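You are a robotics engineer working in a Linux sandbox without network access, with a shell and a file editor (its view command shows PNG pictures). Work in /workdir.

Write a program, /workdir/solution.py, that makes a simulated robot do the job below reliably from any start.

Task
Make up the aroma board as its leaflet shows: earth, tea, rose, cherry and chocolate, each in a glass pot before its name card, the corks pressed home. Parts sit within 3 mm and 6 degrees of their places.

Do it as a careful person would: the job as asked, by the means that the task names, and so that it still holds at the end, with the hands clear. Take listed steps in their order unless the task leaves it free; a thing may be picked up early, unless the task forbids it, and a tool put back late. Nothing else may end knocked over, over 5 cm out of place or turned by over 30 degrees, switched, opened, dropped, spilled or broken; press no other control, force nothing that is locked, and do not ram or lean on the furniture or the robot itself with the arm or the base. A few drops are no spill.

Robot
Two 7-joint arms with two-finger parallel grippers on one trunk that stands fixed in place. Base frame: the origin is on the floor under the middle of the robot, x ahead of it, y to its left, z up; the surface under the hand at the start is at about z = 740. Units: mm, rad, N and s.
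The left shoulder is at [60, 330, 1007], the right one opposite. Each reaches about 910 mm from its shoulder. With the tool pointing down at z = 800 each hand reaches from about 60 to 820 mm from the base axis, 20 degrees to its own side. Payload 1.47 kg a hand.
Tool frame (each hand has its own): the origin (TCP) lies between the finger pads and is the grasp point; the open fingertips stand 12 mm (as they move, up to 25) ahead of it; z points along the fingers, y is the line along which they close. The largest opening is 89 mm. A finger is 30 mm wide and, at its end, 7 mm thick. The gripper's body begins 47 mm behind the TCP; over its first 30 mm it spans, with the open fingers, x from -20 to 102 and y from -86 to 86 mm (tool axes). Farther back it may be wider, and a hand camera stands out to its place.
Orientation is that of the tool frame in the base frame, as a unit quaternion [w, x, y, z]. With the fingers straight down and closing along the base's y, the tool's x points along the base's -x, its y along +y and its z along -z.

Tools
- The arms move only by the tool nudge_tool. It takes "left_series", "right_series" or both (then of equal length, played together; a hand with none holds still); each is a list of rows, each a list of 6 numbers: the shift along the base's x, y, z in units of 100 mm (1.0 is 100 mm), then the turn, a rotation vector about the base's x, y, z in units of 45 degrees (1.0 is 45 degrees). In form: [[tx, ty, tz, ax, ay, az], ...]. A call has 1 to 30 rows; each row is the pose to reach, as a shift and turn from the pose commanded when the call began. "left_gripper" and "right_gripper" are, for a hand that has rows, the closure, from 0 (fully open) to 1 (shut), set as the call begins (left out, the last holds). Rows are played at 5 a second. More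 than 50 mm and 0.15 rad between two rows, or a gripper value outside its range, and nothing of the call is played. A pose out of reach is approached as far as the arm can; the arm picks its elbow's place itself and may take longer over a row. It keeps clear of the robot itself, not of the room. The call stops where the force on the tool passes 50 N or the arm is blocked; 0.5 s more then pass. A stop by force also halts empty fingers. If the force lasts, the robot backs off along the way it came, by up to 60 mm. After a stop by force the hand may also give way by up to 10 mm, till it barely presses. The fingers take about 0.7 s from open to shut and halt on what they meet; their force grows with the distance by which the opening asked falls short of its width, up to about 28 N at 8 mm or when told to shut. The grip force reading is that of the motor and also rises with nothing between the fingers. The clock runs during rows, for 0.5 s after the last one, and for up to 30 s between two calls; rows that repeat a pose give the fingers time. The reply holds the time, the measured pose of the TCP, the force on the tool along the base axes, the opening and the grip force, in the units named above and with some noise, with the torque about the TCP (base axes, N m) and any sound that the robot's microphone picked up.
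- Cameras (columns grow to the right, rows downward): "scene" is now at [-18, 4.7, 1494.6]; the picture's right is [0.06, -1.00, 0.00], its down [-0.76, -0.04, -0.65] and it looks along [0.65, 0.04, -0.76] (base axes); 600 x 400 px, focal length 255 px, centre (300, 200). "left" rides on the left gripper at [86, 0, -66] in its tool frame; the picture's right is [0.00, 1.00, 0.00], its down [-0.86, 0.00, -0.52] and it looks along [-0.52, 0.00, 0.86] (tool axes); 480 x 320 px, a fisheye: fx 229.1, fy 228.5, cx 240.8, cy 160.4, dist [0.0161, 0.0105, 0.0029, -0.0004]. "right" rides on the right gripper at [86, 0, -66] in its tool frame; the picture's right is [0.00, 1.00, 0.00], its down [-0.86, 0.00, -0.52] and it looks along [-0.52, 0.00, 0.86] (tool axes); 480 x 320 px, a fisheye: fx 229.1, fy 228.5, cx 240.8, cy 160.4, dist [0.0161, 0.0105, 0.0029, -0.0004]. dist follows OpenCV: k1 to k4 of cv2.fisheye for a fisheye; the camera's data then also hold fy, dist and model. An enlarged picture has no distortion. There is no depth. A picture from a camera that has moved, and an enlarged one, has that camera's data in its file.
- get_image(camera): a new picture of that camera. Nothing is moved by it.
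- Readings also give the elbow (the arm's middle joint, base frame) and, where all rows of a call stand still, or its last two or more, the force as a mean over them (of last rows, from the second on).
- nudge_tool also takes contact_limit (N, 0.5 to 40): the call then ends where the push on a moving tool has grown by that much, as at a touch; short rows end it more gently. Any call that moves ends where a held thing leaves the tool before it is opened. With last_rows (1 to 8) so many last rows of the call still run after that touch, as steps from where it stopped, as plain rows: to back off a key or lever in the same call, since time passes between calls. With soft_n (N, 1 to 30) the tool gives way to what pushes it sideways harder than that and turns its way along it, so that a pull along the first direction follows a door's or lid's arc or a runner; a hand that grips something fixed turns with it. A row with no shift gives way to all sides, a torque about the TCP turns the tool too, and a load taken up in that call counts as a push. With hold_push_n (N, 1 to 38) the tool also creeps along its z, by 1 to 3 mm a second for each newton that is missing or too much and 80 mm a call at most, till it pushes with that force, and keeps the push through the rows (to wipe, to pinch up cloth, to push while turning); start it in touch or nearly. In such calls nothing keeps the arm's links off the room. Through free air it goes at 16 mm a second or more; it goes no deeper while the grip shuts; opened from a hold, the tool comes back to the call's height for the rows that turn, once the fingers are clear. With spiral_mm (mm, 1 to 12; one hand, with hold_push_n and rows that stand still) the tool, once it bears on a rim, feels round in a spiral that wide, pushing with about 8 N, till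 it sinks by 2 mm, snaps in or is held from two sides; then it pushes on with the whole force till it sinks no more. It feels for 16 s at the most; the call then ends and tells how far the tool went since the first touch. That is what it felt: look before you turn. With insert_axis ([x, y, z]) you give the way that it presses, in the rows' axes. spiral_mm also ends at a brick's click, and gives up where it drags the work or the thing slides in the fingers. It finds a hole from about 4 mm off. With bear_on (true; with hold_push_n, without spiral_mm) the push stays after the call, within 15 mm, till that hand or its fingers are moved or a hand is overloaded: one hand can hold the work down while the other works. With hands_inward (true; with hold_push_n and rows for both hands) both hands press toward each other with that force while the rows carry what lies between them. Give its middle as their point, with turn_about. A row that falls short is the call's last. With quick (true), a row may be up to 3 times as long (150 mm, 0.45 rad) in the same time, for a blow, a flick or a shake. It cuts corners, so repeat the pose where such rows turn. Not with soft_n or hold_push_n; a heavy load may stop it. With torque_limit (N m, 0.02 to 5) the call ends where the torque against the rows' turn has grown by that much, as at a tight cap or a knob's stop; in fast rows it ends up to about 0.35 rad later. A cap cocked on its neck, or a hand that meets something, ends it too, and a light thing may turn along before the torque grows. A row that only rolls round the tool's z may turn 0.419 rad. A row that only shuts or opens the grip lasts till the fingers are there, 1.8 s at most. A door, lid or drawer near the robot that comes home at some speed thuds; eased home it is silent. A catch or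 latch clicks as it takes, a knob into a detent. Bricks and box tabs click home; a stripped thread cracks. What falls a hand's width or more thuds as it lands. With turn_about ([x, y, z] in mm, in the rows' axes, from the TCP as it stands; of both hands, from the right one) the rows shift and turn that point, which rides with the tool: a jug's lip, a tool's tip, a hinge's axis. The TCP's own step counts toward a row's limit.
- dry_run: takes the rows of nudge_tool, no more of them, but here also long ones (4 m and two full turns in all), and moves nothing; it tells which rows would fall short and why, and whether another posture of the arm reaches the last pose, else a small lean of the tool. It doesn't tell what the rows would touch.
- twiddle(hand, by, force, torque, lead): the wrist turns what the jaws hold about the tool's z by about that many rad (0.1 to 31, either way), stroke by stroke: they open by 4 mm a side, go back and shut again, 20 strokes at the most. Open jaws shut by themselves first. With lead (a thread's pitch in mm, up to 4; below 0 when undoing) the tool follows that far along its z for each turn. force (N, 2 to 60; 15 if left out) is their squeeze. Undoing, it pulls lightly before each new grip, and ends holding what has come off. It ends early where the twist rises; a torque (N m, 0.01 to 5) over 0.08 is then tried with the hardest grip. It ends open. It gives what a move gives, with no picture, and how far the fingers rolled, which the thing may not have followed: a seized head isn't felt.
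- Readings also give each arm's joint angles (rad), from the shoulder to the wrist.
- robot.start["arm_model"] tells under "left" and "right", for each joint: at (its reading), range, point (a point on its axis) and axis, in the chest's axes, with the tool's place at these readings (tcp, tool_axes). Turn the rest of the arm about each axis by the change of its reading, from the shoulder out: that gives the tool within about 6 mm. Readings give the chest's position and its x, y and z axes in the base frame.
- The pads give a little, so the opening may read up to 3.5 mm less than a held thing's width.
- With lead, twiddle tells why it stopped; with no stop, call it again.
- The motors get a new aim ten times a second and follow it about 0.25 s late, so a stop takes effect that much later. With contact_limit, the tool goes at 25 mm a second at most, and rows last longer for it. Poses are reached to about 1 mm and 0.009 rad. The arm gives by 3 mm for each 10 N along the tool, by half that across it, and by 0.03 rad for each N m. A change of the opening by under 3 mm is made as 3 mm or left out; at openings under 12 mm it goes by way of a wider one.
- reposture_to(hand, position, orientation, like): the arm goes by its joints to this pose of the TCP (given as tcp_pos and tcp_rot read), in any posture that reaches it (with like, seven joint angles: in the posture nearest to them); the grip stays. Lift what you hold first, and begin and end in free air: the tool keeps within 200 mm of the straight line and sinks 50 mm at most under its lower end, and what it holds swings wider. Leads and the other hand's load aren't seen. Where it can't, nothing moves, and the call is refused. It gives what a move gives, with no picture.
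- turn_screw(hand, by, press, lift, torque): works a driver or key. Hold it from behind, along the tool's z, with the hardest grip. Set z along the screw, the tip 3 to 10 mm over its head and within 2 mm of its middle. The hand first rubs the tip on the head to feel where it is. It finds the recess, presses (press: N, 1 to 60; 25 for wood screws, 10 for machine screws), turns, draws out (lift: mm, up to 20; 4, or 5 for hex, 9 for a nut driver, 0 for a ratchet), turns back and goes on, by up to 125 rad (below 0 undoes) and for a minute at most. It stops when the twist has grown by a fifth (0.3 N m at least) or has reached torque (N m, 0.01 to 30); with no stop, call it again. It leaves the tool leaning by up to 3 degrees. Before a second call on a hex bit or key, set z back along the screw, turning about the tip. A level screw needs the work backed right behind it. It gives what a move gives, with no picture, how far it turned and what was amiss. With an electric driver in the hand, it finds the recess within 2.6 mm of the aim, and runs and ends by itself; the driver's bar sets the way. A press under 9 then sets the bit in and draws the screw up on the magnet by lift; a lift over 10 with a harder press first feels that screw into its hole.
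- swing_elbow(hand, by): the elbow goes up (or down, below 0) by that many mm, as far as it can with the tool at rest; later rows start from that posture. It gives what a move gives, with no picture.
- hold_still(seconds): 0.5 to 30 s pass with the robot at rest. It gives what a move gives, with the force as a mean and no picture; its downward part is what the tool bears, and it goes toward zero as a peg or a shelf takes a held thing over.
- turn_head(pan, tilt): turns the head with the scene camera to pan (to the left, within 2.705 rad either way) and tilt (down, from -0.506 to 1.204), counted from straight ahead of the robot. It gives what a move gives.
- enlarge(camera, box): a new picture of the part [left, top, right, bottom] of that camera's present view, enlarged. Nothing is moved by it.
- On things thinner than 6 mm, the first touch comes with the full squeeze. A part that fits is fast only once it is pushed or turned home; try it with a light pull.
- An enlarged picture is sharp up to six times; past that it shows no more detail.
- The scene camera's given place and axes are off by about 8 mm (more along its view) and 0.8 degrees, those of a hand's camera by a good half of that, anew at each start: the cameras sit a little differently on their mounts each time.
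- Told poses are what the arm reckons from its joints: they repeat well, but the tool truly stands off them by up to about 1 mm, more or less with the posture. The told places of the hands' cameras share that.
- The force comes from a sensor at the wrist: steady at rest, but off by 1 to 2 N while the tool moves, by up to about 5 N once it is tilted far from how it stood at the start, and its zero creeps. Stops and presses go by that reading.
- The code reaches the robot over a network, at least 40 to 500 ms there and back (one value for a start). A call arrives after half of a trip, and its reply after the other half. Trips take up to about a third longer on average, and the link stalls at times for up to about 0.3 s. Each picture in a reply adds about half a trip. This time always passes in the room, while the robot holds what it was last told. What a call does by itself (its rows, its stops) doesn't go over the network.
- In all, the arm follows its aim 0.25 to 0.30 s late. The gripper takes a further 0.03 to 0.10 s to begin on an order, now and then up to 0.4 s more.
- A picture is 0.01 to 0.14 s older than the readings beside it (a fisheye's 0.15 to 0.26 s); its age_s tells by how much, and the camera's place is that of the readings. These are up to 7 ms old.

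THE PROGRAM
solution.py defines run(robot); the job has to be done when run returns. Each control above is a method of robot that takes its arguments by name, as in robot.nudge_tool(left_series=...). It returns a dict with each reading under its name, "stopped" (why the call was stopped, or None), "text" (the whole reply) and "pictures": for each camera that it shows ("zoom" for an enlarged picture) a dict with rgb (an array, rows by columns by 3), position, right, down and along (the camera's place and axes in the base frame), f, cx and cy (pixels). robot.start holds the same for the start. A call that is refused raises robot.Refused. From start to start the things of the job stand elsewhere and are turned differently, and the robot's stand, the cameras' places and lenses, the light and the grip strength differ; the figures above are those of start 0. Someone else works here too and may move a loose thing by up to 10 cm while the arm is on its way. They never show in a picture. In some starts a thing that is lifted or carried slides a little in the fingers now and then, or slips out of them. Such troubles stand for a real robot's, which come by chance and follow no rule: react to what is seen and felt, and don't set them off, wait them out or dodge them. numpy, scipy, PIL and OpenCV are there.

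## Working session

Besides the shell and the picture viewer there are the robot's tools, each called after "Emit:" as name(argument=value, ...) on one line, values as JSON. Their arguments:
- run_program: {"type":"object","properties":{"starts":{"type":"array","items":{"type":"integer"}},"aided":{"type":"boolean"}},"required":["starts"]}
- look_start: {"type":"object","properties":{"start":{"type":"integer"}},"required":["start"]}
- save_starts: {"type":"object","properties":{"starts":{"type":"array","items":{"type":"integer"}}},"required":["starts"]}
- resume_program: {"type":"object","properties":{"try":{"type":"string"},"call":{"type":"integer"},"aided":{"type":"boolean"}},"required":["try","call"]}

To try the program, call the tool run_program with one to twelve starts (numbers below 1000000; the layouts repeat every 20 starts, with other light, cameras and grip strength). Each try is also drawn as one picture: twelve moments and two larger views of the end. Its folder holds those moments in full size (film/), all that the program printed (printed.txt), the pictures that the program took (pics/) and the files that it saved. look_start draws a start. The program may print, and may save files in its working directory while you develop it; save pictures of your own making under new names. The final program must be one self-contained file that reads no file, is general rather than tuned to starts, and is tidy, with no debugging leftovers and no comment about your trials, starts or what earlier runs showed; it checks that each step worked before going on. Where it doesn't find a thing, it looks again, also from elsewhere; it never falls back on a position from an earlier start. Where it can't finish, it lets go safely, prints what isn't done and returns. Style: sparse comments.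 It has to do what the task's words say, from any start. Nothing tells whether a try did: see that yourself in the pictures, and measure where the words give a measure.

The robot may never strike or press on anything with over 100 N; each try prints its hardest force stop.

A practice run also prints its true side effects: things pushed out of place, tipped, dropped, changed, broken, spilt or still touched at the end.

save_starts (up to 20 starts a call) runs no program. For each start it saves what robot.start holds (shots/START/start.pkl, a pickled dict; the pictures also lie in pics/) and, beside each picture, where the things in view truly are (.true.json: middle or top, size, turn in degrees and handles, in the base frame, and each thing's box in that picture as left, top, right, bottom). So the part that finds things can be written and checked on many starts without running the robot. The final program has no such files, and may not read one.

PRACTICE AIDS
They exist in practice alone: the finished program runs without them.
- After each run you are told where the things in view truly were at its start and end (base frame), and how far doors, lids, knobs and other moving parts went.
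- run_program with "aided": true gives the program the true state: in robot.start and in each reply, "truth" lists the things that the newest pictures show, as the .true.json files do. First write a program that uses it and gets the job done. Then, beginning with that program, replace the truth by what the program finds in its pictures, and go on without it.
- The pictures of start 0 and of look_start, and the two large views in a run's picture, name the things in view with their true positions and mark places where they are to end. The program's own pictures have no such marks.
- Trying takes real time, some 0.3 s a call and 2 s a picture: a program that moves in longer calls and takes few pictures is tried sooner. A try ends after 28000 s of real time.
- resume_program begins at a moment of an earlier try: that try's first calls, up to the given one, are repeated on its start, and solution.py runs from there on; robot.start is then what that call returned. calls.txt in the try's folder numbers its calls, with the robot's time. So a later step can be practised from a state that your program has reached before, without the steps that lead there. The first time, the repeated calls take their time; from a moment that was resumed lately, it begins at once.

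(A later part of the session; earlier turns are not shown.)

```bash
cd /workdir && cat src/c_find.py src/d_arm.py
```

```text
# ---------------------------------------------------------------- finding things

# Colours as log red/green, log blue/green and log brightness, all relative to the mat.
WOOD_TINT, TINT_SPREAD = np.array([.33, -.28, .35]), np.array([.15, .11, .3])
TINTS = {'card': {'earth': [(.46, -.43, -.45)], 'tea': [(-.21, -.57, -.55)], 'rose': [(.51, .08, .04)],
                  'cherry': [(1.5, .05, -.55)], 'chocolate': [(.38, -.15, -1.2)]},
         'aroma': {'earth': [(.37, -.25, -.08)], 'tea': [(.04, -.46, -.2)], 'rose': [(.82, .2, -.6), (.55, .2, .35)],
                   'cherry': [(1.5, .05, -.45), (1.15, .07, -.2)],
                   'chocolate': [(.4, -.1, -.55), (.44, -.28, -1.15), (.44, -.5, -.65)]}}


def grid(low, high, step):
    x, y = np.meshgrid(np.arange(low[0], high[0], step), np.arange(low[1], high[1], step), indexing='ij')
    return np.dstack([x, y, 0 * x])


def find_mat(view):
    """The grey-green patch on the wooden table, or None."""
    step, low = 3, np.array([250, -1000])
    points = grid(low, [950, 1000], step) + (TABLE_Z + MAT_THICKNESS) * Z
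    seen, rgb = view.sees(points), view.sample(view.rgb, points) + 1
    if not seen.any():
        return None
    redness = rgb[..., 0] / rgb[..., 2]
    r, g, b = np.moveaxis(rgb / np.median(rgb[seen & (redness >= np.median(redness[seen]))], 0), -1, 0)
    mask = (seen & (r < .82 * g) & (r > .5 * g) & (b > 1.12 * g) & (g > .35) & (g < 1)).astype(np.uint8)
    mask = cv2.morphologyEx(cv2.medianBlur(mask, 7), cv2.MORPH_CLOSE, np.ones((9, 9), np.uint8))
    blobs = cv2.findContours(mask, cv2.RETR_EXTERNAL, cv2.CHAIN_APPROX_SIMPLE)[0]
    if not blobs:
        return None
    (y, x), size, tilt = cv2.minAreaRect(max(blobs, key=cv2.contourArea))
    if (abs(np.sort(size) * step / 2 - MAT_HALF) > 30).any():
        return None
    start = Pose(np.r_[low + step * np.array([x, y]), points[0, 0, 2]], turn(Z, (45 - tilt) % 90 - 45))
    return fit([view], Thing('mat', start), [20, 20, 10, .01, .01, 3], 15)


@dataclass
class Site:
    mat: Thing
    board: Thing = None

    def beyond_mat(self, points):
        return (abs(self.mat.pose.into(points)[..., :2]) - MAT_HALF).max(-1)

    def beyond_board(self, points):
        x, y, _ = np.moveaxis(self.board.pose.into(points), -1, 0)
        return np.maximum(np.maximum(BOARD_FRONT - x, x - BOARD_BACK), abs(y) - BOARD_END)

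    def ground(self, points):
        return (self.board.p[2] - BOARD_THICKNESS * (self.beyond_board(points) > 0)
                - MAT_THICKNESS * (self.beyond_mat(points) > 0))

    def on_mat(self, view, step):
        points = self.mat.pose.out(grid(-MAT_HALF, MAT_HALF, step).reshape(-1, 3))
        return points[view.sees(points)]

    def white(self, view):
        """The mat's colour in a view, to take the camera's cast and exposure out of other colours."""
        points = self.on_mat(view, 6)
        rgb = view.sample(view.rgb, points[self.beyond_board(points) > 15]) + 1
        if len(rgb) < 30:
            wood = np.exp([WOOD_TINT[0], 0, WOOD_TINT[1]])
            return np.median(view.rgb[view.blind == 0], 0) / (wood / wood.mean() * np.exp(WOOD_TINT[2]))
        redness = rgb[:, 0] / rgb[:, 1]
        return np.median(rgb[redness <= np.median(redness)], 0)


def find_board(view, site):
    centres = site.on_mat(view, 5) + BOARD_THICKNESS * Z
    if not len(centres):
        return None
    directions, best = view.directions(2.5 / view.pixel(site.mat.p)), (0, None)
    for yaw in np.arange(-24, 25, 2):
        R = site.mat.pose.R @ turn(Z, yaw)
        points, tangents, _ = outline(Thing('board', Pose(np.zeros(3), R)), 1000 * Z)
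        scores = view.match(directions, centres, points[::3], tangents[::3])
        if scores.max() > best[0]:
            best = scores.max(), Pose(centres[scores.argmax()], R)
    board = best[1] and fit([view], Thing('board', best[1]), [20, 20, 8, .01, .01, 5], 6)
    return board if board and board.support > .3 else None


def board_near(view, board, within, play=(8, 8, 2, .01, .01, 3)):
    """The board in a view, sought about where it was."""
    centres = board.p + grid([-within] * 2, [within + 1] * 2, 4).reshape(-1, 3)
    directions, best = view.directions(2 / view.pixel(board.p)), (-1, None)
    for yaw in np.arange(-1, 1.1, 10 / within) * within / 8:
        R = turn(Z, yaw) @ board.pose.R
        points, tangents, _ = outline(Thing('board', Pose(np.zeros(3), R)), 1000 * Z)
        scores = view.match(directions, centres, points[::2], tangents[::2])
        if scores.max() > best[0]:
            best = scores.max(), Pose(centres[scores.argmax()], R)
    return fit([view], replace(board, pose=best[1]), play, 6)


def postures(kind, site):
    """The ways in which such a thing may rest."""
    def leaning(tilt, count):
        return [turn(Z, yaw) @ turn(Y, tilt) for yaw in np.arange(count) * 360 / count]
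    if kind == 'pot':
        return [np.eye(3)] + leaning(20, 8) + leaning(90, 24)[:12]
    if kind == 'cork':
        return [np.eye(3)] + leaning(20, 8) + leaning(38, 8)
    if kind == 'card':
        return [site.board.pose.R @ turn(Z, yaw) for yaw in range(-30, 31, 10)]
    return [np.eye(3)]


def resting_height(kind, R):
    upright = abs(R[2, 2])
    if kind == 'card':
        return abs(R[2]) @ HALF[kind]
    return HALF[kind][2] * upright + HALF[kind][0] * np.sqrt(max(1 - upright ** 2, 0)) * (.6 if kind == 'cork' else 1)


def standing(kind, pose, name=''):
    return Thing(kind, pose, name, sunk=SEAT_DEPTH * (kind == 'card' and pose.R[2, 2] > .97))


def candidates(view, site, kind, places, step, count):
    """Fits of the outlines that match best on a grid of places."""
    inside = view.sees(places + site.mat.p[2] * Z)
    if not inside.any():
        return []
    middle = places[inside].mean(0) + site.mat.p[2] * Z
    directions, turns = view.directions(.4 * step / view.pixel(middle)), postures(kind, site)
    ground = places[inside] + site.ground(places[inside])[:, None] * Z
    scores = np.zeros((len(turns), *inside.shape))
    for score, R in zip(scores, turns):
        eye = 1000 * R[:, 2] if kind in ('pot', 'cork') else view.eye - middle
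        points, tangents, _ = outline(standing(kind, Pose(np.zeros(3), R)), eye)
        centres = ground + resting_height(kind, R) * Z
        score[inside] = view.match(directions, centres, points[::2], tangents[::2])
        if kind in ('pot', 'cork'):
            score[inside] *= abs(unit(view.eye - centres) @ R[:, 2]) > .3
    scores[1:] -= .04 * (kind != 'card')
    best, found = scores.max(0), []
    peaks = np.argwhere((best == maximum_filter(best, 2 * int(9 / step) + 1)) & (best > .35))
    for i, j in sorted(peaks, key=lambda ij: -best[tuple(ij)])[:count]:
        R = turns[scores[:, i, j].argmax()]
        start = Pose(places[i, j] + (site.ground(places[i, j]) + resting_height(kind, R)) * Z, R)
        lean = .01 if kind == 'aroma' else 2 if kind == 'card' or R[2, 2] > .99 else 6
        found.append(fit([view], standing(kind, start), [8, 8, 1.5, lean, lean, 10], step + 1))
    return found


def tint(view, points, white):
    rgb = (view.sample(view.rgb, points) + 5) / white
    return np.log(np.stack([rgb[:, 0] / rgb[:, 1], rgb[:, 2] / rgb[:, 1], rgb.mean(1)], 1))


def face_of(thing, eye):
    """Points spread over the side of the thing that shows its colour."""
    spots = np.vstack([circle(r, 0, 16)[0] for r in (.25, .45, .62, .78)])
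    if thing.kind == 'aroma':
        return thing.p + thing.half[0] * spots @ swing(Z, eye - thing.p).T
    if thing.kind == 'card':
        return thing.pose.out((spots[:, [2, 0, 1]] + np.sign(thing.pose.into(eye)[0]) * X) * thing.half)
    return thing.pose.out((spots + Z) * thing.half)


def likeness(tints, kind):
    """For each name, how much of the thing has its colour."""
    return np.array([np.exp(-(((tints[:, None] - TINTS[kind][name]) / TINT_SPREAD) ** 2).sum(2).min(1) / 2).mean()
                     for name in NAMES])


def gilding(view, pot):
    """The share of the rim that is yellower or brighter than what lies on both sides of it."""
    points, tangents, style = outline(pot, view.eye)
    aside = (style[:, 0] + max(.8, 2 * view.pixel(points)))[:, None] * unit(np.cross(points - view.eye, tangents))
    rim, gold = view.sample(view.rgb, points), np.array([[.3, .7, -1], [.2, .8, 0]]).T
    inner, outer = ((rim - view.sample(view.rgb, points + side * aside)) @ gold for side in (-1, 1))
    return (np.minimum(inner, outer).max(1) > 4).mean()


def face_up(view, pot, white):
    """A lying pot's rim fits both ways round; the pale glass shows on which side its body lies."""
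    other = replace(pot, pose=pot.pose @ Pose(2 * RIM_Z * Z, turn(X, 180)))
    body = np.vstack([circle(12, z, 8)[0] for z in (-20, -10, 0)])

    def glassiness(p):
        points = p.pose.out(body)
        tints = tint(view, points, white)
        bare = np.array([np.zeros(3), WOOD_TINT])
        return np.median(length((tints[:, None] - bare) * [1, 1.5, .3]).min(1)) * view.sees(points).mean()
    return max(pot, other, key=glassiness)


def judged(view, thing, white):
    """The thing with its quality, from its edges and its colour."""
    tints = tint(view, face_of(thing, view.eye), white)
    _, blue, bright = np.median(tints, 0)
    corky = blue < -.35 and bright > -.1
    quality, facing = follows(view, thing), unit(view.eye - thing.p) @ thing.axis
    if thing.kind == 'pot':
        lying = thing.axis[2] < .5
        quality = (.7 * quality + .4 * gilding(view, thing) - .1 * lying) * (abs(facing) > .25 and not corky)
        thing = face_up(view, thing, white) if lying else thing
    elif thing.kind == 'cork':
        quality *= 1.1 * (corky and facing > .25)
    else:
        thing.likeness = likeness(tints, thing.kind)
        thing.name = NAMES[thing.likeness.argmax()]
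        quality *= min(1, .4 + 2 * thing.likeness.max()) * (1.1 if thing.kind == 'card' else 1)
    return replace(thing, quality=quality)


def covers(view, front, behind):
    """Whether the second thing's place in the picture is already explained by the first."""
    hull = cv2.convexHull(view.project(front.hull()).astype(np.float32))
    spot = view.project(outline(behind, view.eye)[0].mean(0))
    inside = cv2.pointPolygonTest(hull, tuple(spot.astype(float)), True) * view.pixel(front.p)
    if front.kind == 'pot' and behind.kind != 'pot' and behind.quality > .7:
        return length(front.p - behind.p) < 25
    return inside > (-8 if front.kind == behind.kind == 'pot' else -1)


def find_things(view, site, kinds, middle, half):
    """The things of these kinds in a part of the table, the surest first."""
    step = 4 if view.pixel(middle) > .7 else 3
    places, white = grid(middle[:2] - half, middle[:2] + half, step), site.white(view)
    found = [judged(view, thing, white) for kind in kinds for thing in candidates(view, site, kind, places, step, 20)]
    for thing in found:
        thing.quality -= .15 * (site.beyond_board(thing.p) < 8)
    kept = []
    for thing in sorted(found, key=lambda t: -t.quality - .3 * (t.kind == 'card')):
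        if thing.quality > .48 and not any(covers(view, other, thing) for other in kept):
            kept.append(thing)
    return kept


def name_them(things, names):
    """The things that best match these names, one each."""
    if not things:
        return []
    merit = np.array([[t.quality + t.likeness[NAMES.index(n)] for n in names] for t in things])
    pairs = zip(*linear_sum_assignment(-merit))
    return [replace(things[i], name=names[j]) for i, j in pairs if things[i].likeness[NAMES.index(names[j])] > .08]


# ---------------------------------------------------------------- the arms

FULL_OPENING = 88.9
CAMERA = Pose(np.array([86., 0, -66]), np.array([[0, 1, 0], [-.854, 0, -.52], [-.52, 0, .854]]).T)
EASY_POSTURE = [-.4, -.1, 0., 1.9, 0., 1.3, 0.]


class Setback(Exception):
    """A step didn't work; it may be tried again."""


def tool_turn(lean, heading):
    """Fingers down and leaning forward, the camera on the far side."""
    return turn(Z, heading) @ turn(Y, -lean) @ np.diag([1., -1, -1])


def heading_of(R):
    ahead = np.cross(Z, R[:, 1])
    return np.degrees(np.arctan2(ahead[1], ahead[0]))


def tip_length(opening):
    """How far the fingertips stand ahead of the tool's origin."""
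    return np.sqrt(55 ** 2 - (opening / 2 - 9) ** 2) - 30


def shell(low, high, step):
    axes = [np.linspace(a, b, int(np.ceil((b - a) / step)) + 1) for a, b in zip(low, high)]
    points = np.stack(np.meshgrid(*axes), -1).reshape(-1, 3)
    return points[((points == low) | (points == high)).any(1)]


def finger(opening, side):
    w, tip = opening / 2, tip_length(opening)
    parts = [shell([-15, w, tip - 12], [15, w + 7, tip], 7.5), shell([-15, w, tip - 42], [15, w + 14, tip - 13], 15)]
    return np.vstack(parts) * [1, side, 1]


@lru_cache(maxsize=200)
def gripper(opening):
    """Points on the gripper, its camera and the wrist, in the tool's frame."""
    w, tip = opening / 2, tip_length(opening)
    links = [shell([-18, -w - out, tip - back], [18, w + out, tip - back], 14) for out, back in ((31, 60), (46, 75))]
    body = [shell([-23, -50, -47], [33, 50, -47], 14), shell([-55, -50, -85], [70, 50, -85], 18),
            shell([70, -25, -100], [102, 25, -58], 17), *(circle(55, z, 12)[0] for z in (-130, -180, -240))]
    return np.vstack([finger(opening, -1), finger(opening, 1), *links, *body])


def between(a, b, step, turn_step=.12):
    """Poses from a (left out) to b in even steps."""
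    w = rotvec(b.R @ a.R.T)
    count = max(1, int(np.ceil(max(length(b.p - a.p) / step, length(w) / turn_step))))
    return [Pose(a.p + (b.p - a.p) * k, spin(w * k) @ a.R) for k in np.arange(1, count + 1) / count]


def along(poses, step, turn_step=.12):
    return [p for a, b in zip(poses, poses[1:]) for p in between(a, b, step, turn_step)]


class Hand:
    def __init__(self, robot, side):
        self.robot, self.side, self.sign = robot, side, 1 if side == 'left' else -1
        self.shoulder = np.array(robot.start['chest position']) + [60, 330 * self.sign, 0]
        self.home = Pose(np.array([520., 520 * self.sign, 1060]), tool_turn(5, 20 * self.sign))
        self.mount = np.zeros(7)
        self.load, self.snapped = None, False
        self.note(robot.start)
        self.aim = self.pose

    def note(self, reply):
        w, x, y, z = reply[self.side + '_tcp_rot']
        self.pose = Pose(np.array(reply[self.side + '_tcp_pos']), Rotation.from_quat([x, y, z, w]).as_matrix())
        self.force = np.array(reply[self.side + '_wrist_force'])
        self.opening = reply[self.side + '_gripper_width']
        self.squeeze = reply[self.side + '_grasp_force']
        self.joints = np.array(reply[self.side + '_joint angles'])
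        self.snapped |= 'snap' in str(reply.get('heard', ''))

    def strain(self, tool):
        """A cost that grows as a pose nears the ends of the arm's reach; infinite beyond them."""
        wrist = tool.p - 247 * tool.R[:, 2]
        v, out = wrist - self.shoulder, tool.p - self.shoulder
        ahead = v @ tool.R[:, 2]
        reach = np.hypot(ahead, length(v - ahead * tool.R[:, 2]) - 76)
        twist = (heading_of(tool.R) - np.degrees(np.arctan2(out[1], out[0])) + 180) % 360 - 180
        near_trunk = np.hypot(wrist[0], max(abs(wrist[1]) - 250, 0)) < 190
        if not 230 < reach < 634 or abs(twist) > 115 or near_trunk or tool.p[1] * self.sign < -330:
            return np.inf
        return ((reach - 450) / 150) ** 4 + (twist / 70) ** 2

    def twisted(self):
        return (abs(self.joints[[0, 2, 4, 6]]) > [1.7, 1.9, 2.2, 2.6]).any()

    def series(self, poses):
        rows = [np.r_[(p.p - self.aim.p) / 100, rotvec(p.R @ self.aim.R.T) / (np.pi / 4)].tolist() for p in poses]
        return {self.side + '_series': rows}

    def reaches(self, waypoints):
        reply = self.robot.dry_run(**self.series(along([self.aim, *waypoints], 80, .3)[-30:]))
        return 'every row is in reach' in reply

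    def play(self, poses, opening=None, **options):
        """Plays rows and keeps track of the commanded pose. Returns why it stopped, or None."""
        if opening is not None:
            options[self.side + '_gripper'] = float(np.clip(1 - opening / FULL_OPENING, 0, 1))
        for i in range(0, len(poses), 30):
            rows = poses[i:i + 30]
            reply = self.robot.nudge_tool(**self.series(rows), **options)
            self.note(reply)
            if reply['stopped']:
                line = along([self.aim, *rows], .3, .005)
                on_line = min(line, key=lambda p: length(p.p - self.pose.p))
                self.aim = on_line if "row's line" in reply['stopped'] else self.pose
                return reply['stopped']
            self.aim = rows[-1]
        return None

    def arrived(self):
        return length(self.pose.p - self.aim.p) < 4 and length(rotvec(self.pose.R @ self.aim.R.T)) < .04

    def move(self, goal, opening=None, wary=False):
        """A straight move through free air, which has to arrive. A wary one is slow and stops at a touch."""
        rows = between(self.aim, goal, 6 if wary else 24 if self.load else 36)
        stopped = self.play(rows + rows[-1:], opening, **({'contact_limit': 4} if wary else {}))
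        if stopped or not self.arrived():
            raise Setback(stopped.split(';')[0] if stopped else f'the {self.side} hand fell short')

    def settle(self, goal):
        """Moves to goal and takes out what the motors leave over."""
        self.move(goal, wary=length(goal.p - self.aim.p) > 5)
        for _ in range(2):
            error = (goal.p - self.pose.p) * [1, 1, 0]
            if length(error) > .75:
                self.move(self.aim.shifted(.7 * error))

    def rise(self, height):
        """Goes straight up to that height, as far as the arm can."""
        if height > self.aim.p[2] + 2:
            rows = between(self.aim, self.aim.shifted((height - self.aim.p[2]) * Z), 30)
            self.play(rows + rows[-1:])
        if not self.arrived():
            self.aim = self.pose

    def feel(self, by, limit=3.):
        """Moves slowly until something is touched. Returns whether it was."""
        stopped = self.play(between(self.aim, self.aim.shifted(by), 4), contact_limit=limit)
        if stopped and 'force' not in stopped:
            raise Setback(stopped.split(';')[0])
        return bool(stopped)

    def set_opening(self, opening):
        self.play([self.aim] * 3, opening)

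    def grip(self, width):
        """Closes in small steps, just until the fingers hold."""
        for opening in np.arange(width - 3, width - 14, -3.2):
            self.set_opening(opening)
            if self.opening > opening + 1.2 and self.squeeze > 8:
                break

    def holds(self):
        return self.opening > 12 and self.squeeze > 5

    def let_go(self, wider, up):
        self.load = None
        self.set_opening(self.opening + wider)
        self.move(self.aim.shifted(up * Z))

    def reposture(self, pose):
        x, y, z, w = Rotation.from_matrix(pose.R).as_quat().tolist()
        try:
            self.note(self.robot.reposture_to(hand=self.side, position=pose.p.tolist(), orientation=[w, x, y, z],
                                              like=EASY_POSTURE))
        except self.robot.Refused:
            return False
        self.aim = pose if length(self.pose.p - pose.p) < 3 else self.pose
        return self.aim is pose

    def look(self, at, half=120):
        """An enlarged picture about a point, with the fingers masked."""
        ray = (self.pose @ CAMERA).into(at)
        pixel = 229 * np.radians(angle(ray, Z)) * unit(ray[:2]) + [240, 160]
        u, v = np.clip(pixel, half, np.array([480, 320]) - half).astype(int).tolist()
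        picture = self.robot.enlarge(camera=self.side, box=[u - half, v - half, u + half, v + half])
        view = View(picture['pictures']['zoom'], self.mount)
        for side in (-1, 1):
            view.hide(self.pose.out(finger(self.opening + 2 * bool(self.load), side) * [1.15, 1, 1] + Z))
        return view

    def held(self):
        return replace(self.load, pose=self.pose @ self.load.pose)
```

```bash
cd /workdir && cat src/e_plan.py
```

```text
# ---------------------------------------------------------------- planning

# Per kind: the grip's height on the thing's axis, its distances from the fingertips, the tool's leans
# against the thing, and the lean that serves best.
GRIPS = {'card': (38, (23,), (25, 30, 35, 40), 30),
         'pot': (25, (23,), (-45, -35, -20, -5, 5, 15, 25, 35, 45), 18),
         'cork': (1.5, (0,), (-30, -15, 0, 10, 20, 30, 38), 12),
         'aroma': (0, (6, 4, 2.5), (0, 10, 20, 30), 10)}
HEADINGS = np.arange(-180, 180, 15)
SEAT_HEIGHT = {'card': 40., 'pot': 26., 'aroma': 16., 'cork': 54.}
RIM_OVER_AROMA = 36.


def seat_of(board, kind, index):
    return board.pose @ Pose(np.array([SLOT_X * (kind == 'card'), (2 - index) * PITCH, SEAT_HEIGHT[kind] - SEAT_DEPTH]),
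                             np.eye(3))


class Room:
    """Distances to what stands on the table. Nothing there overhangs, so straight up is always free."""

    def __init__(self, site, things):
        self.site, self.posts = site, []
        for t in things:
            if t.kind != 'card':
                long, radius = t.axis * t.half[2] * (t.kind != 'aroma'), t.half[0] + (t.kind == 'aroma')
            elif t.axis[2] > .5:
                long, radius = t.pose.R[:, 1] * t.half[1], 3 + t.half[2] * length(t.axis[:2])
            else:
                long, radius = t.axis * (t.half[2] - 14), t.half[1] + 3
            self.posts.append((t.p[:2], long[:2], radius, t.hull()[:, 2].max()))

    def aside(self, points):
        """For each thing, how far the points lie beside it, and its height."""
        for middle, long, radius, height in self.posts:
            v = points[:, :2] - middle
            yield length(v - np.clip(v @ long / (long @ long + 1e-6), -1, 1)[:, None] * long) - radius, height

    def leaflet(self, points):
        """How far the points lie before the leaflet, which leans back behind the mat, and beside it."""
        x, y, z = self.site.mat.pose.into(points).T
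        return MAT_HALF[0] + 20 + .2 * z - x, abs(y) - 220

    def clearance(self, points):
        site, top, z = self.site, self.site.board.p[2], points[:, 2]
        gaps = [z - top + BOARD_THICKNESS + MAT_THICKNESS, np.maximum(*self.leaflet(points)),
                np.maximum(site.beyond_mat(points), z - top + BOARD_THICKNESS),
                np.maximum(site.beyond_board(points), z - top)]
        low = points[z < top + 100]
        gaps += [np.maximum(aside, low[:, 2] - height) for aside, height in self.aside(low)]
        return min(gap.min(initial=30) for gap in gaps)

    def rise(self, points, margin):
        """How far the points have to go up to keep that margin."""
        site = self.site
        floor = (site.board.p[2] - BOARD_THICKNESS * (site.beyond_board(points) > margin)
                 - MAT_THICKNESS * (site.beyond_mat(points) > margin))
        for aside, height in self.aside(points):
            floor = np.maximum(floor, height * (aside < margin))
        before, beside = self.leaflet(points)
        return max((floor + margin - points[:, 2]).max(), (5 * (margin - before[beside < margin])).max(initial=0))


@dataclass
class Plan:
    cost: float
    hand: Hand
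    pick: Pose
    grip: Pose
    width: float
    opening: float
    put: Pose = None
    aside: bool = False


def settled(thing):
    """The thing with a tidy frame: upright if it nearly is, else with its y axis level."""
    tilt, (x, y, _) = angle(thing.axis, Z), thing.axis
    if thing.kind == 'card':
        R = thing.pose.R @ turn(Z, 180 * (thing.pose.R[0, 0] < 0))
    elif thing.kind == 'aroma' or tilt < 5:
        R = np.eye(3)
    else:
        R = turn(Z, np.degrees(np.arctan2(y, x))) @ turn(Y, tilt)
    return replace(thing, pose=Pose(thing.p, R))


def settled_in_place(thing):
    thing.pose = settled(thing).pose
    return thing


def width_along(thing, direction):
    if thing.rim is None:
        return 2 * thing.half[1]
    return np.ptp(thing.rim @ direction)


def way_out(tool):
    """Upward, in the plane between the fingers."""
    return unit(Z - tool.R[2, 1] * tool.R[:, 1])


def crowding(gap):
    return np.inf if gap < 1.2 else (max(6 - gap, 0) / 2) ** 2


def grasps(thing, hand, room, keep=None):
    """The best way to take the thing for each lean of the tool. keep: a turn of the tool to stay near."""
    height, depths, leans, best_lean = GRIPS[thing.kind]
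    found = []
    for lean in leans:
        options = []
        for heading in (0,) if thing.kind == 'card' else HEADINGS:
            R = thing.pose.R @ tool_turn(lean, heading)
            if R[2, 2] > -.53 or abs(R[2, 1]) > .45:
                continue
            width = width_along(thing, R[:, 1])
            cost = ((lean - best_lean) / 20) ** 2 + (heading_of(R) / 120) ** 2 + (R[2, 1] / .2) ** 2
            cost += (width - 2 * thing.half[1]) / 3 + (0 if keep is None else length(rotvec(R @ keep.T)) * 2)
            for i, depth in enumerate(depths):
                in_tool = np.array([-min(lean / 3, 6) * (thing.kind == 'aroma'), 0, tip_length(width) - depth])
                pick = Pose(thing.pose.out(height * Z) - R @ in_tool, R)
                options.append((cost + hand.strain(pick) + i, pick, heading, width))
        best = None
        for cost, pick, heading, width in sorted(options, key=lambda o: o[0]):
            if cost >= (best.cost if best else np.inf):
                break
            for extra, margin in ((0, 14), (1.5, 8)):
                points = np.vstack([gripper(width), gripper(width + margin)])
                total = cost + extra + crowding(room.clearance(pick.out(points)))
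                if total < (best.cost if best else np.inf):
                    grip = pick.inverse() @ thing.pose @ Pose(np.zeros(3), turn(Z, heading))
                    best = Plan(total, hand, pick, grip, width, width + margin)
        if best:
            found.append(best)
    return found


def putting(kind, seat, hand, grip, width, room, lift=0.):
    """The cost and the tool's pose to bring a thing, held like that, to a seat."""
    best, points = (np.inf, None), gripper(width + 8)
    for heading in (0,) if kind == 'card' else HEADINGS:
        tool = seat @ Pose(np.zeros(3), turn(Z, heading)) @ grip.inverse()
        cost = hand.strain(tool) + (heading / 60) ** 2
        if cost < best[0]:
            cost += crowding(room.clearance(tool.out(points) + lift * Z))
            best = min(best, (cost, tool), key=lambda o: o[0])
    return best


def best_plan(kind, ways, seat, room, aside=False):
    """The cheapest of these ways to take a thing that also gets it to the seat, or None."""
    best = None
    for way in sorted(ways, key=lambda w: w.cost):
        if best and way.cost > best.cost:
            break
        if aside or way.grip.R[0, 2] > -.1:
            lift = RIM_OVER_AROMA + 20 if kind == 'aroma' and not aside else 0
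            cost, put = putting(kind, seat, way.hand, way.grip, way.width, room, lift)
            if way.cost + cost < (best.cost if best else np.inf):
                best = replace(way, cost=way.cost + cost, put=put, aside=aside)
    return best


def vantage(hand, at, room, distance=225., lean=28., heading=0., normal=None):
    """The cost and the tool's pose for a look at a point, or at a face with that normal, from above."""
    options = []
    for a in (5, 15, 25, 35, 45, 55, 62):
        for b in HEADINGS:
            R = tool_turn(a, b)
            ray = R @ turn(Y, 8) @ CAMERA.R[:, 2]
            tool = Pose(at - distance * ray - R @ CAMERA.p, R)
            cost = hand.strain(tool) + ((a - lean) / 12) ** 2 + ((b - heading) / 40) ** 2
            options.append((cost + (0 if normal is None else 100 * max(.42 - abs(ray @ normal), 0)), tool))
    points = gripper(FULL_OPENING)
    for cost, tool in sorted(options, key=lambda o: o[0]):
        if cost < np.inf and room.clearance(tool.out(points)) > 14:
            return cost, tool
    return np.inf, None


def route(hand, goal, room, opening):
    """Waypoints to goal that keep the gripper and its load clear. A load goes round the board rather
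    than high over it, so that it can't fall far."""
    start, board = hand.aim, room.site.board.pose
    points = np.vstack([gripper(round(hand.opening)), gripper(round(opening))])
    points = points[(points @ start.R[2] < 140) | (points @ goal.R[2] < 140)]
    detours = [[]]
    if hand.load:
        points = np.vstack([points, hand.load.hull() - 6 * start.R[2]])
        for lane in (BOARD_FRONT - 55, BOARD_BACK + 28):
            a, b = (board.out(board.into(pose.p) * Y + lane * X) for pose in (start, goal))
            detours += [[a], [b], [a, b]]
    options = []
    for detour in detours:
        places = np.array([start.p, *detour, goal.p]) * [1, 1, 0]
        covered = np.cumsum(np.r_[0, length(np.diff(places, axis=0)) + 1e-3])
        poses = [Pose(p, spin(rotvec(goal.R @ start.R.T) * s / covered[-1]) @ start.R) for p, s in zip(places, covered)]
        z = max(room.rise(np.vstack([pose.out(points) for pose in [poses[0], *along(poses, 15)]]), 11),
                min(start.p[2], goal.p[2]))
        if all(hand.strain(pose.shifted(z * Z)) < np.inf for pose in poses[1:-1]):
            options.append((z + .08 * covered[-1] + 3 * len(detour), z, poses))
    _, z, poses = min(options, key=lambda o: o[0])
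    path = [pose.shifted(z * Z) for pose in poses]
    return path[int(z < start.p[2] + 2):len(path) - int(z < goal.p[2] + 2)] + [goal]
```

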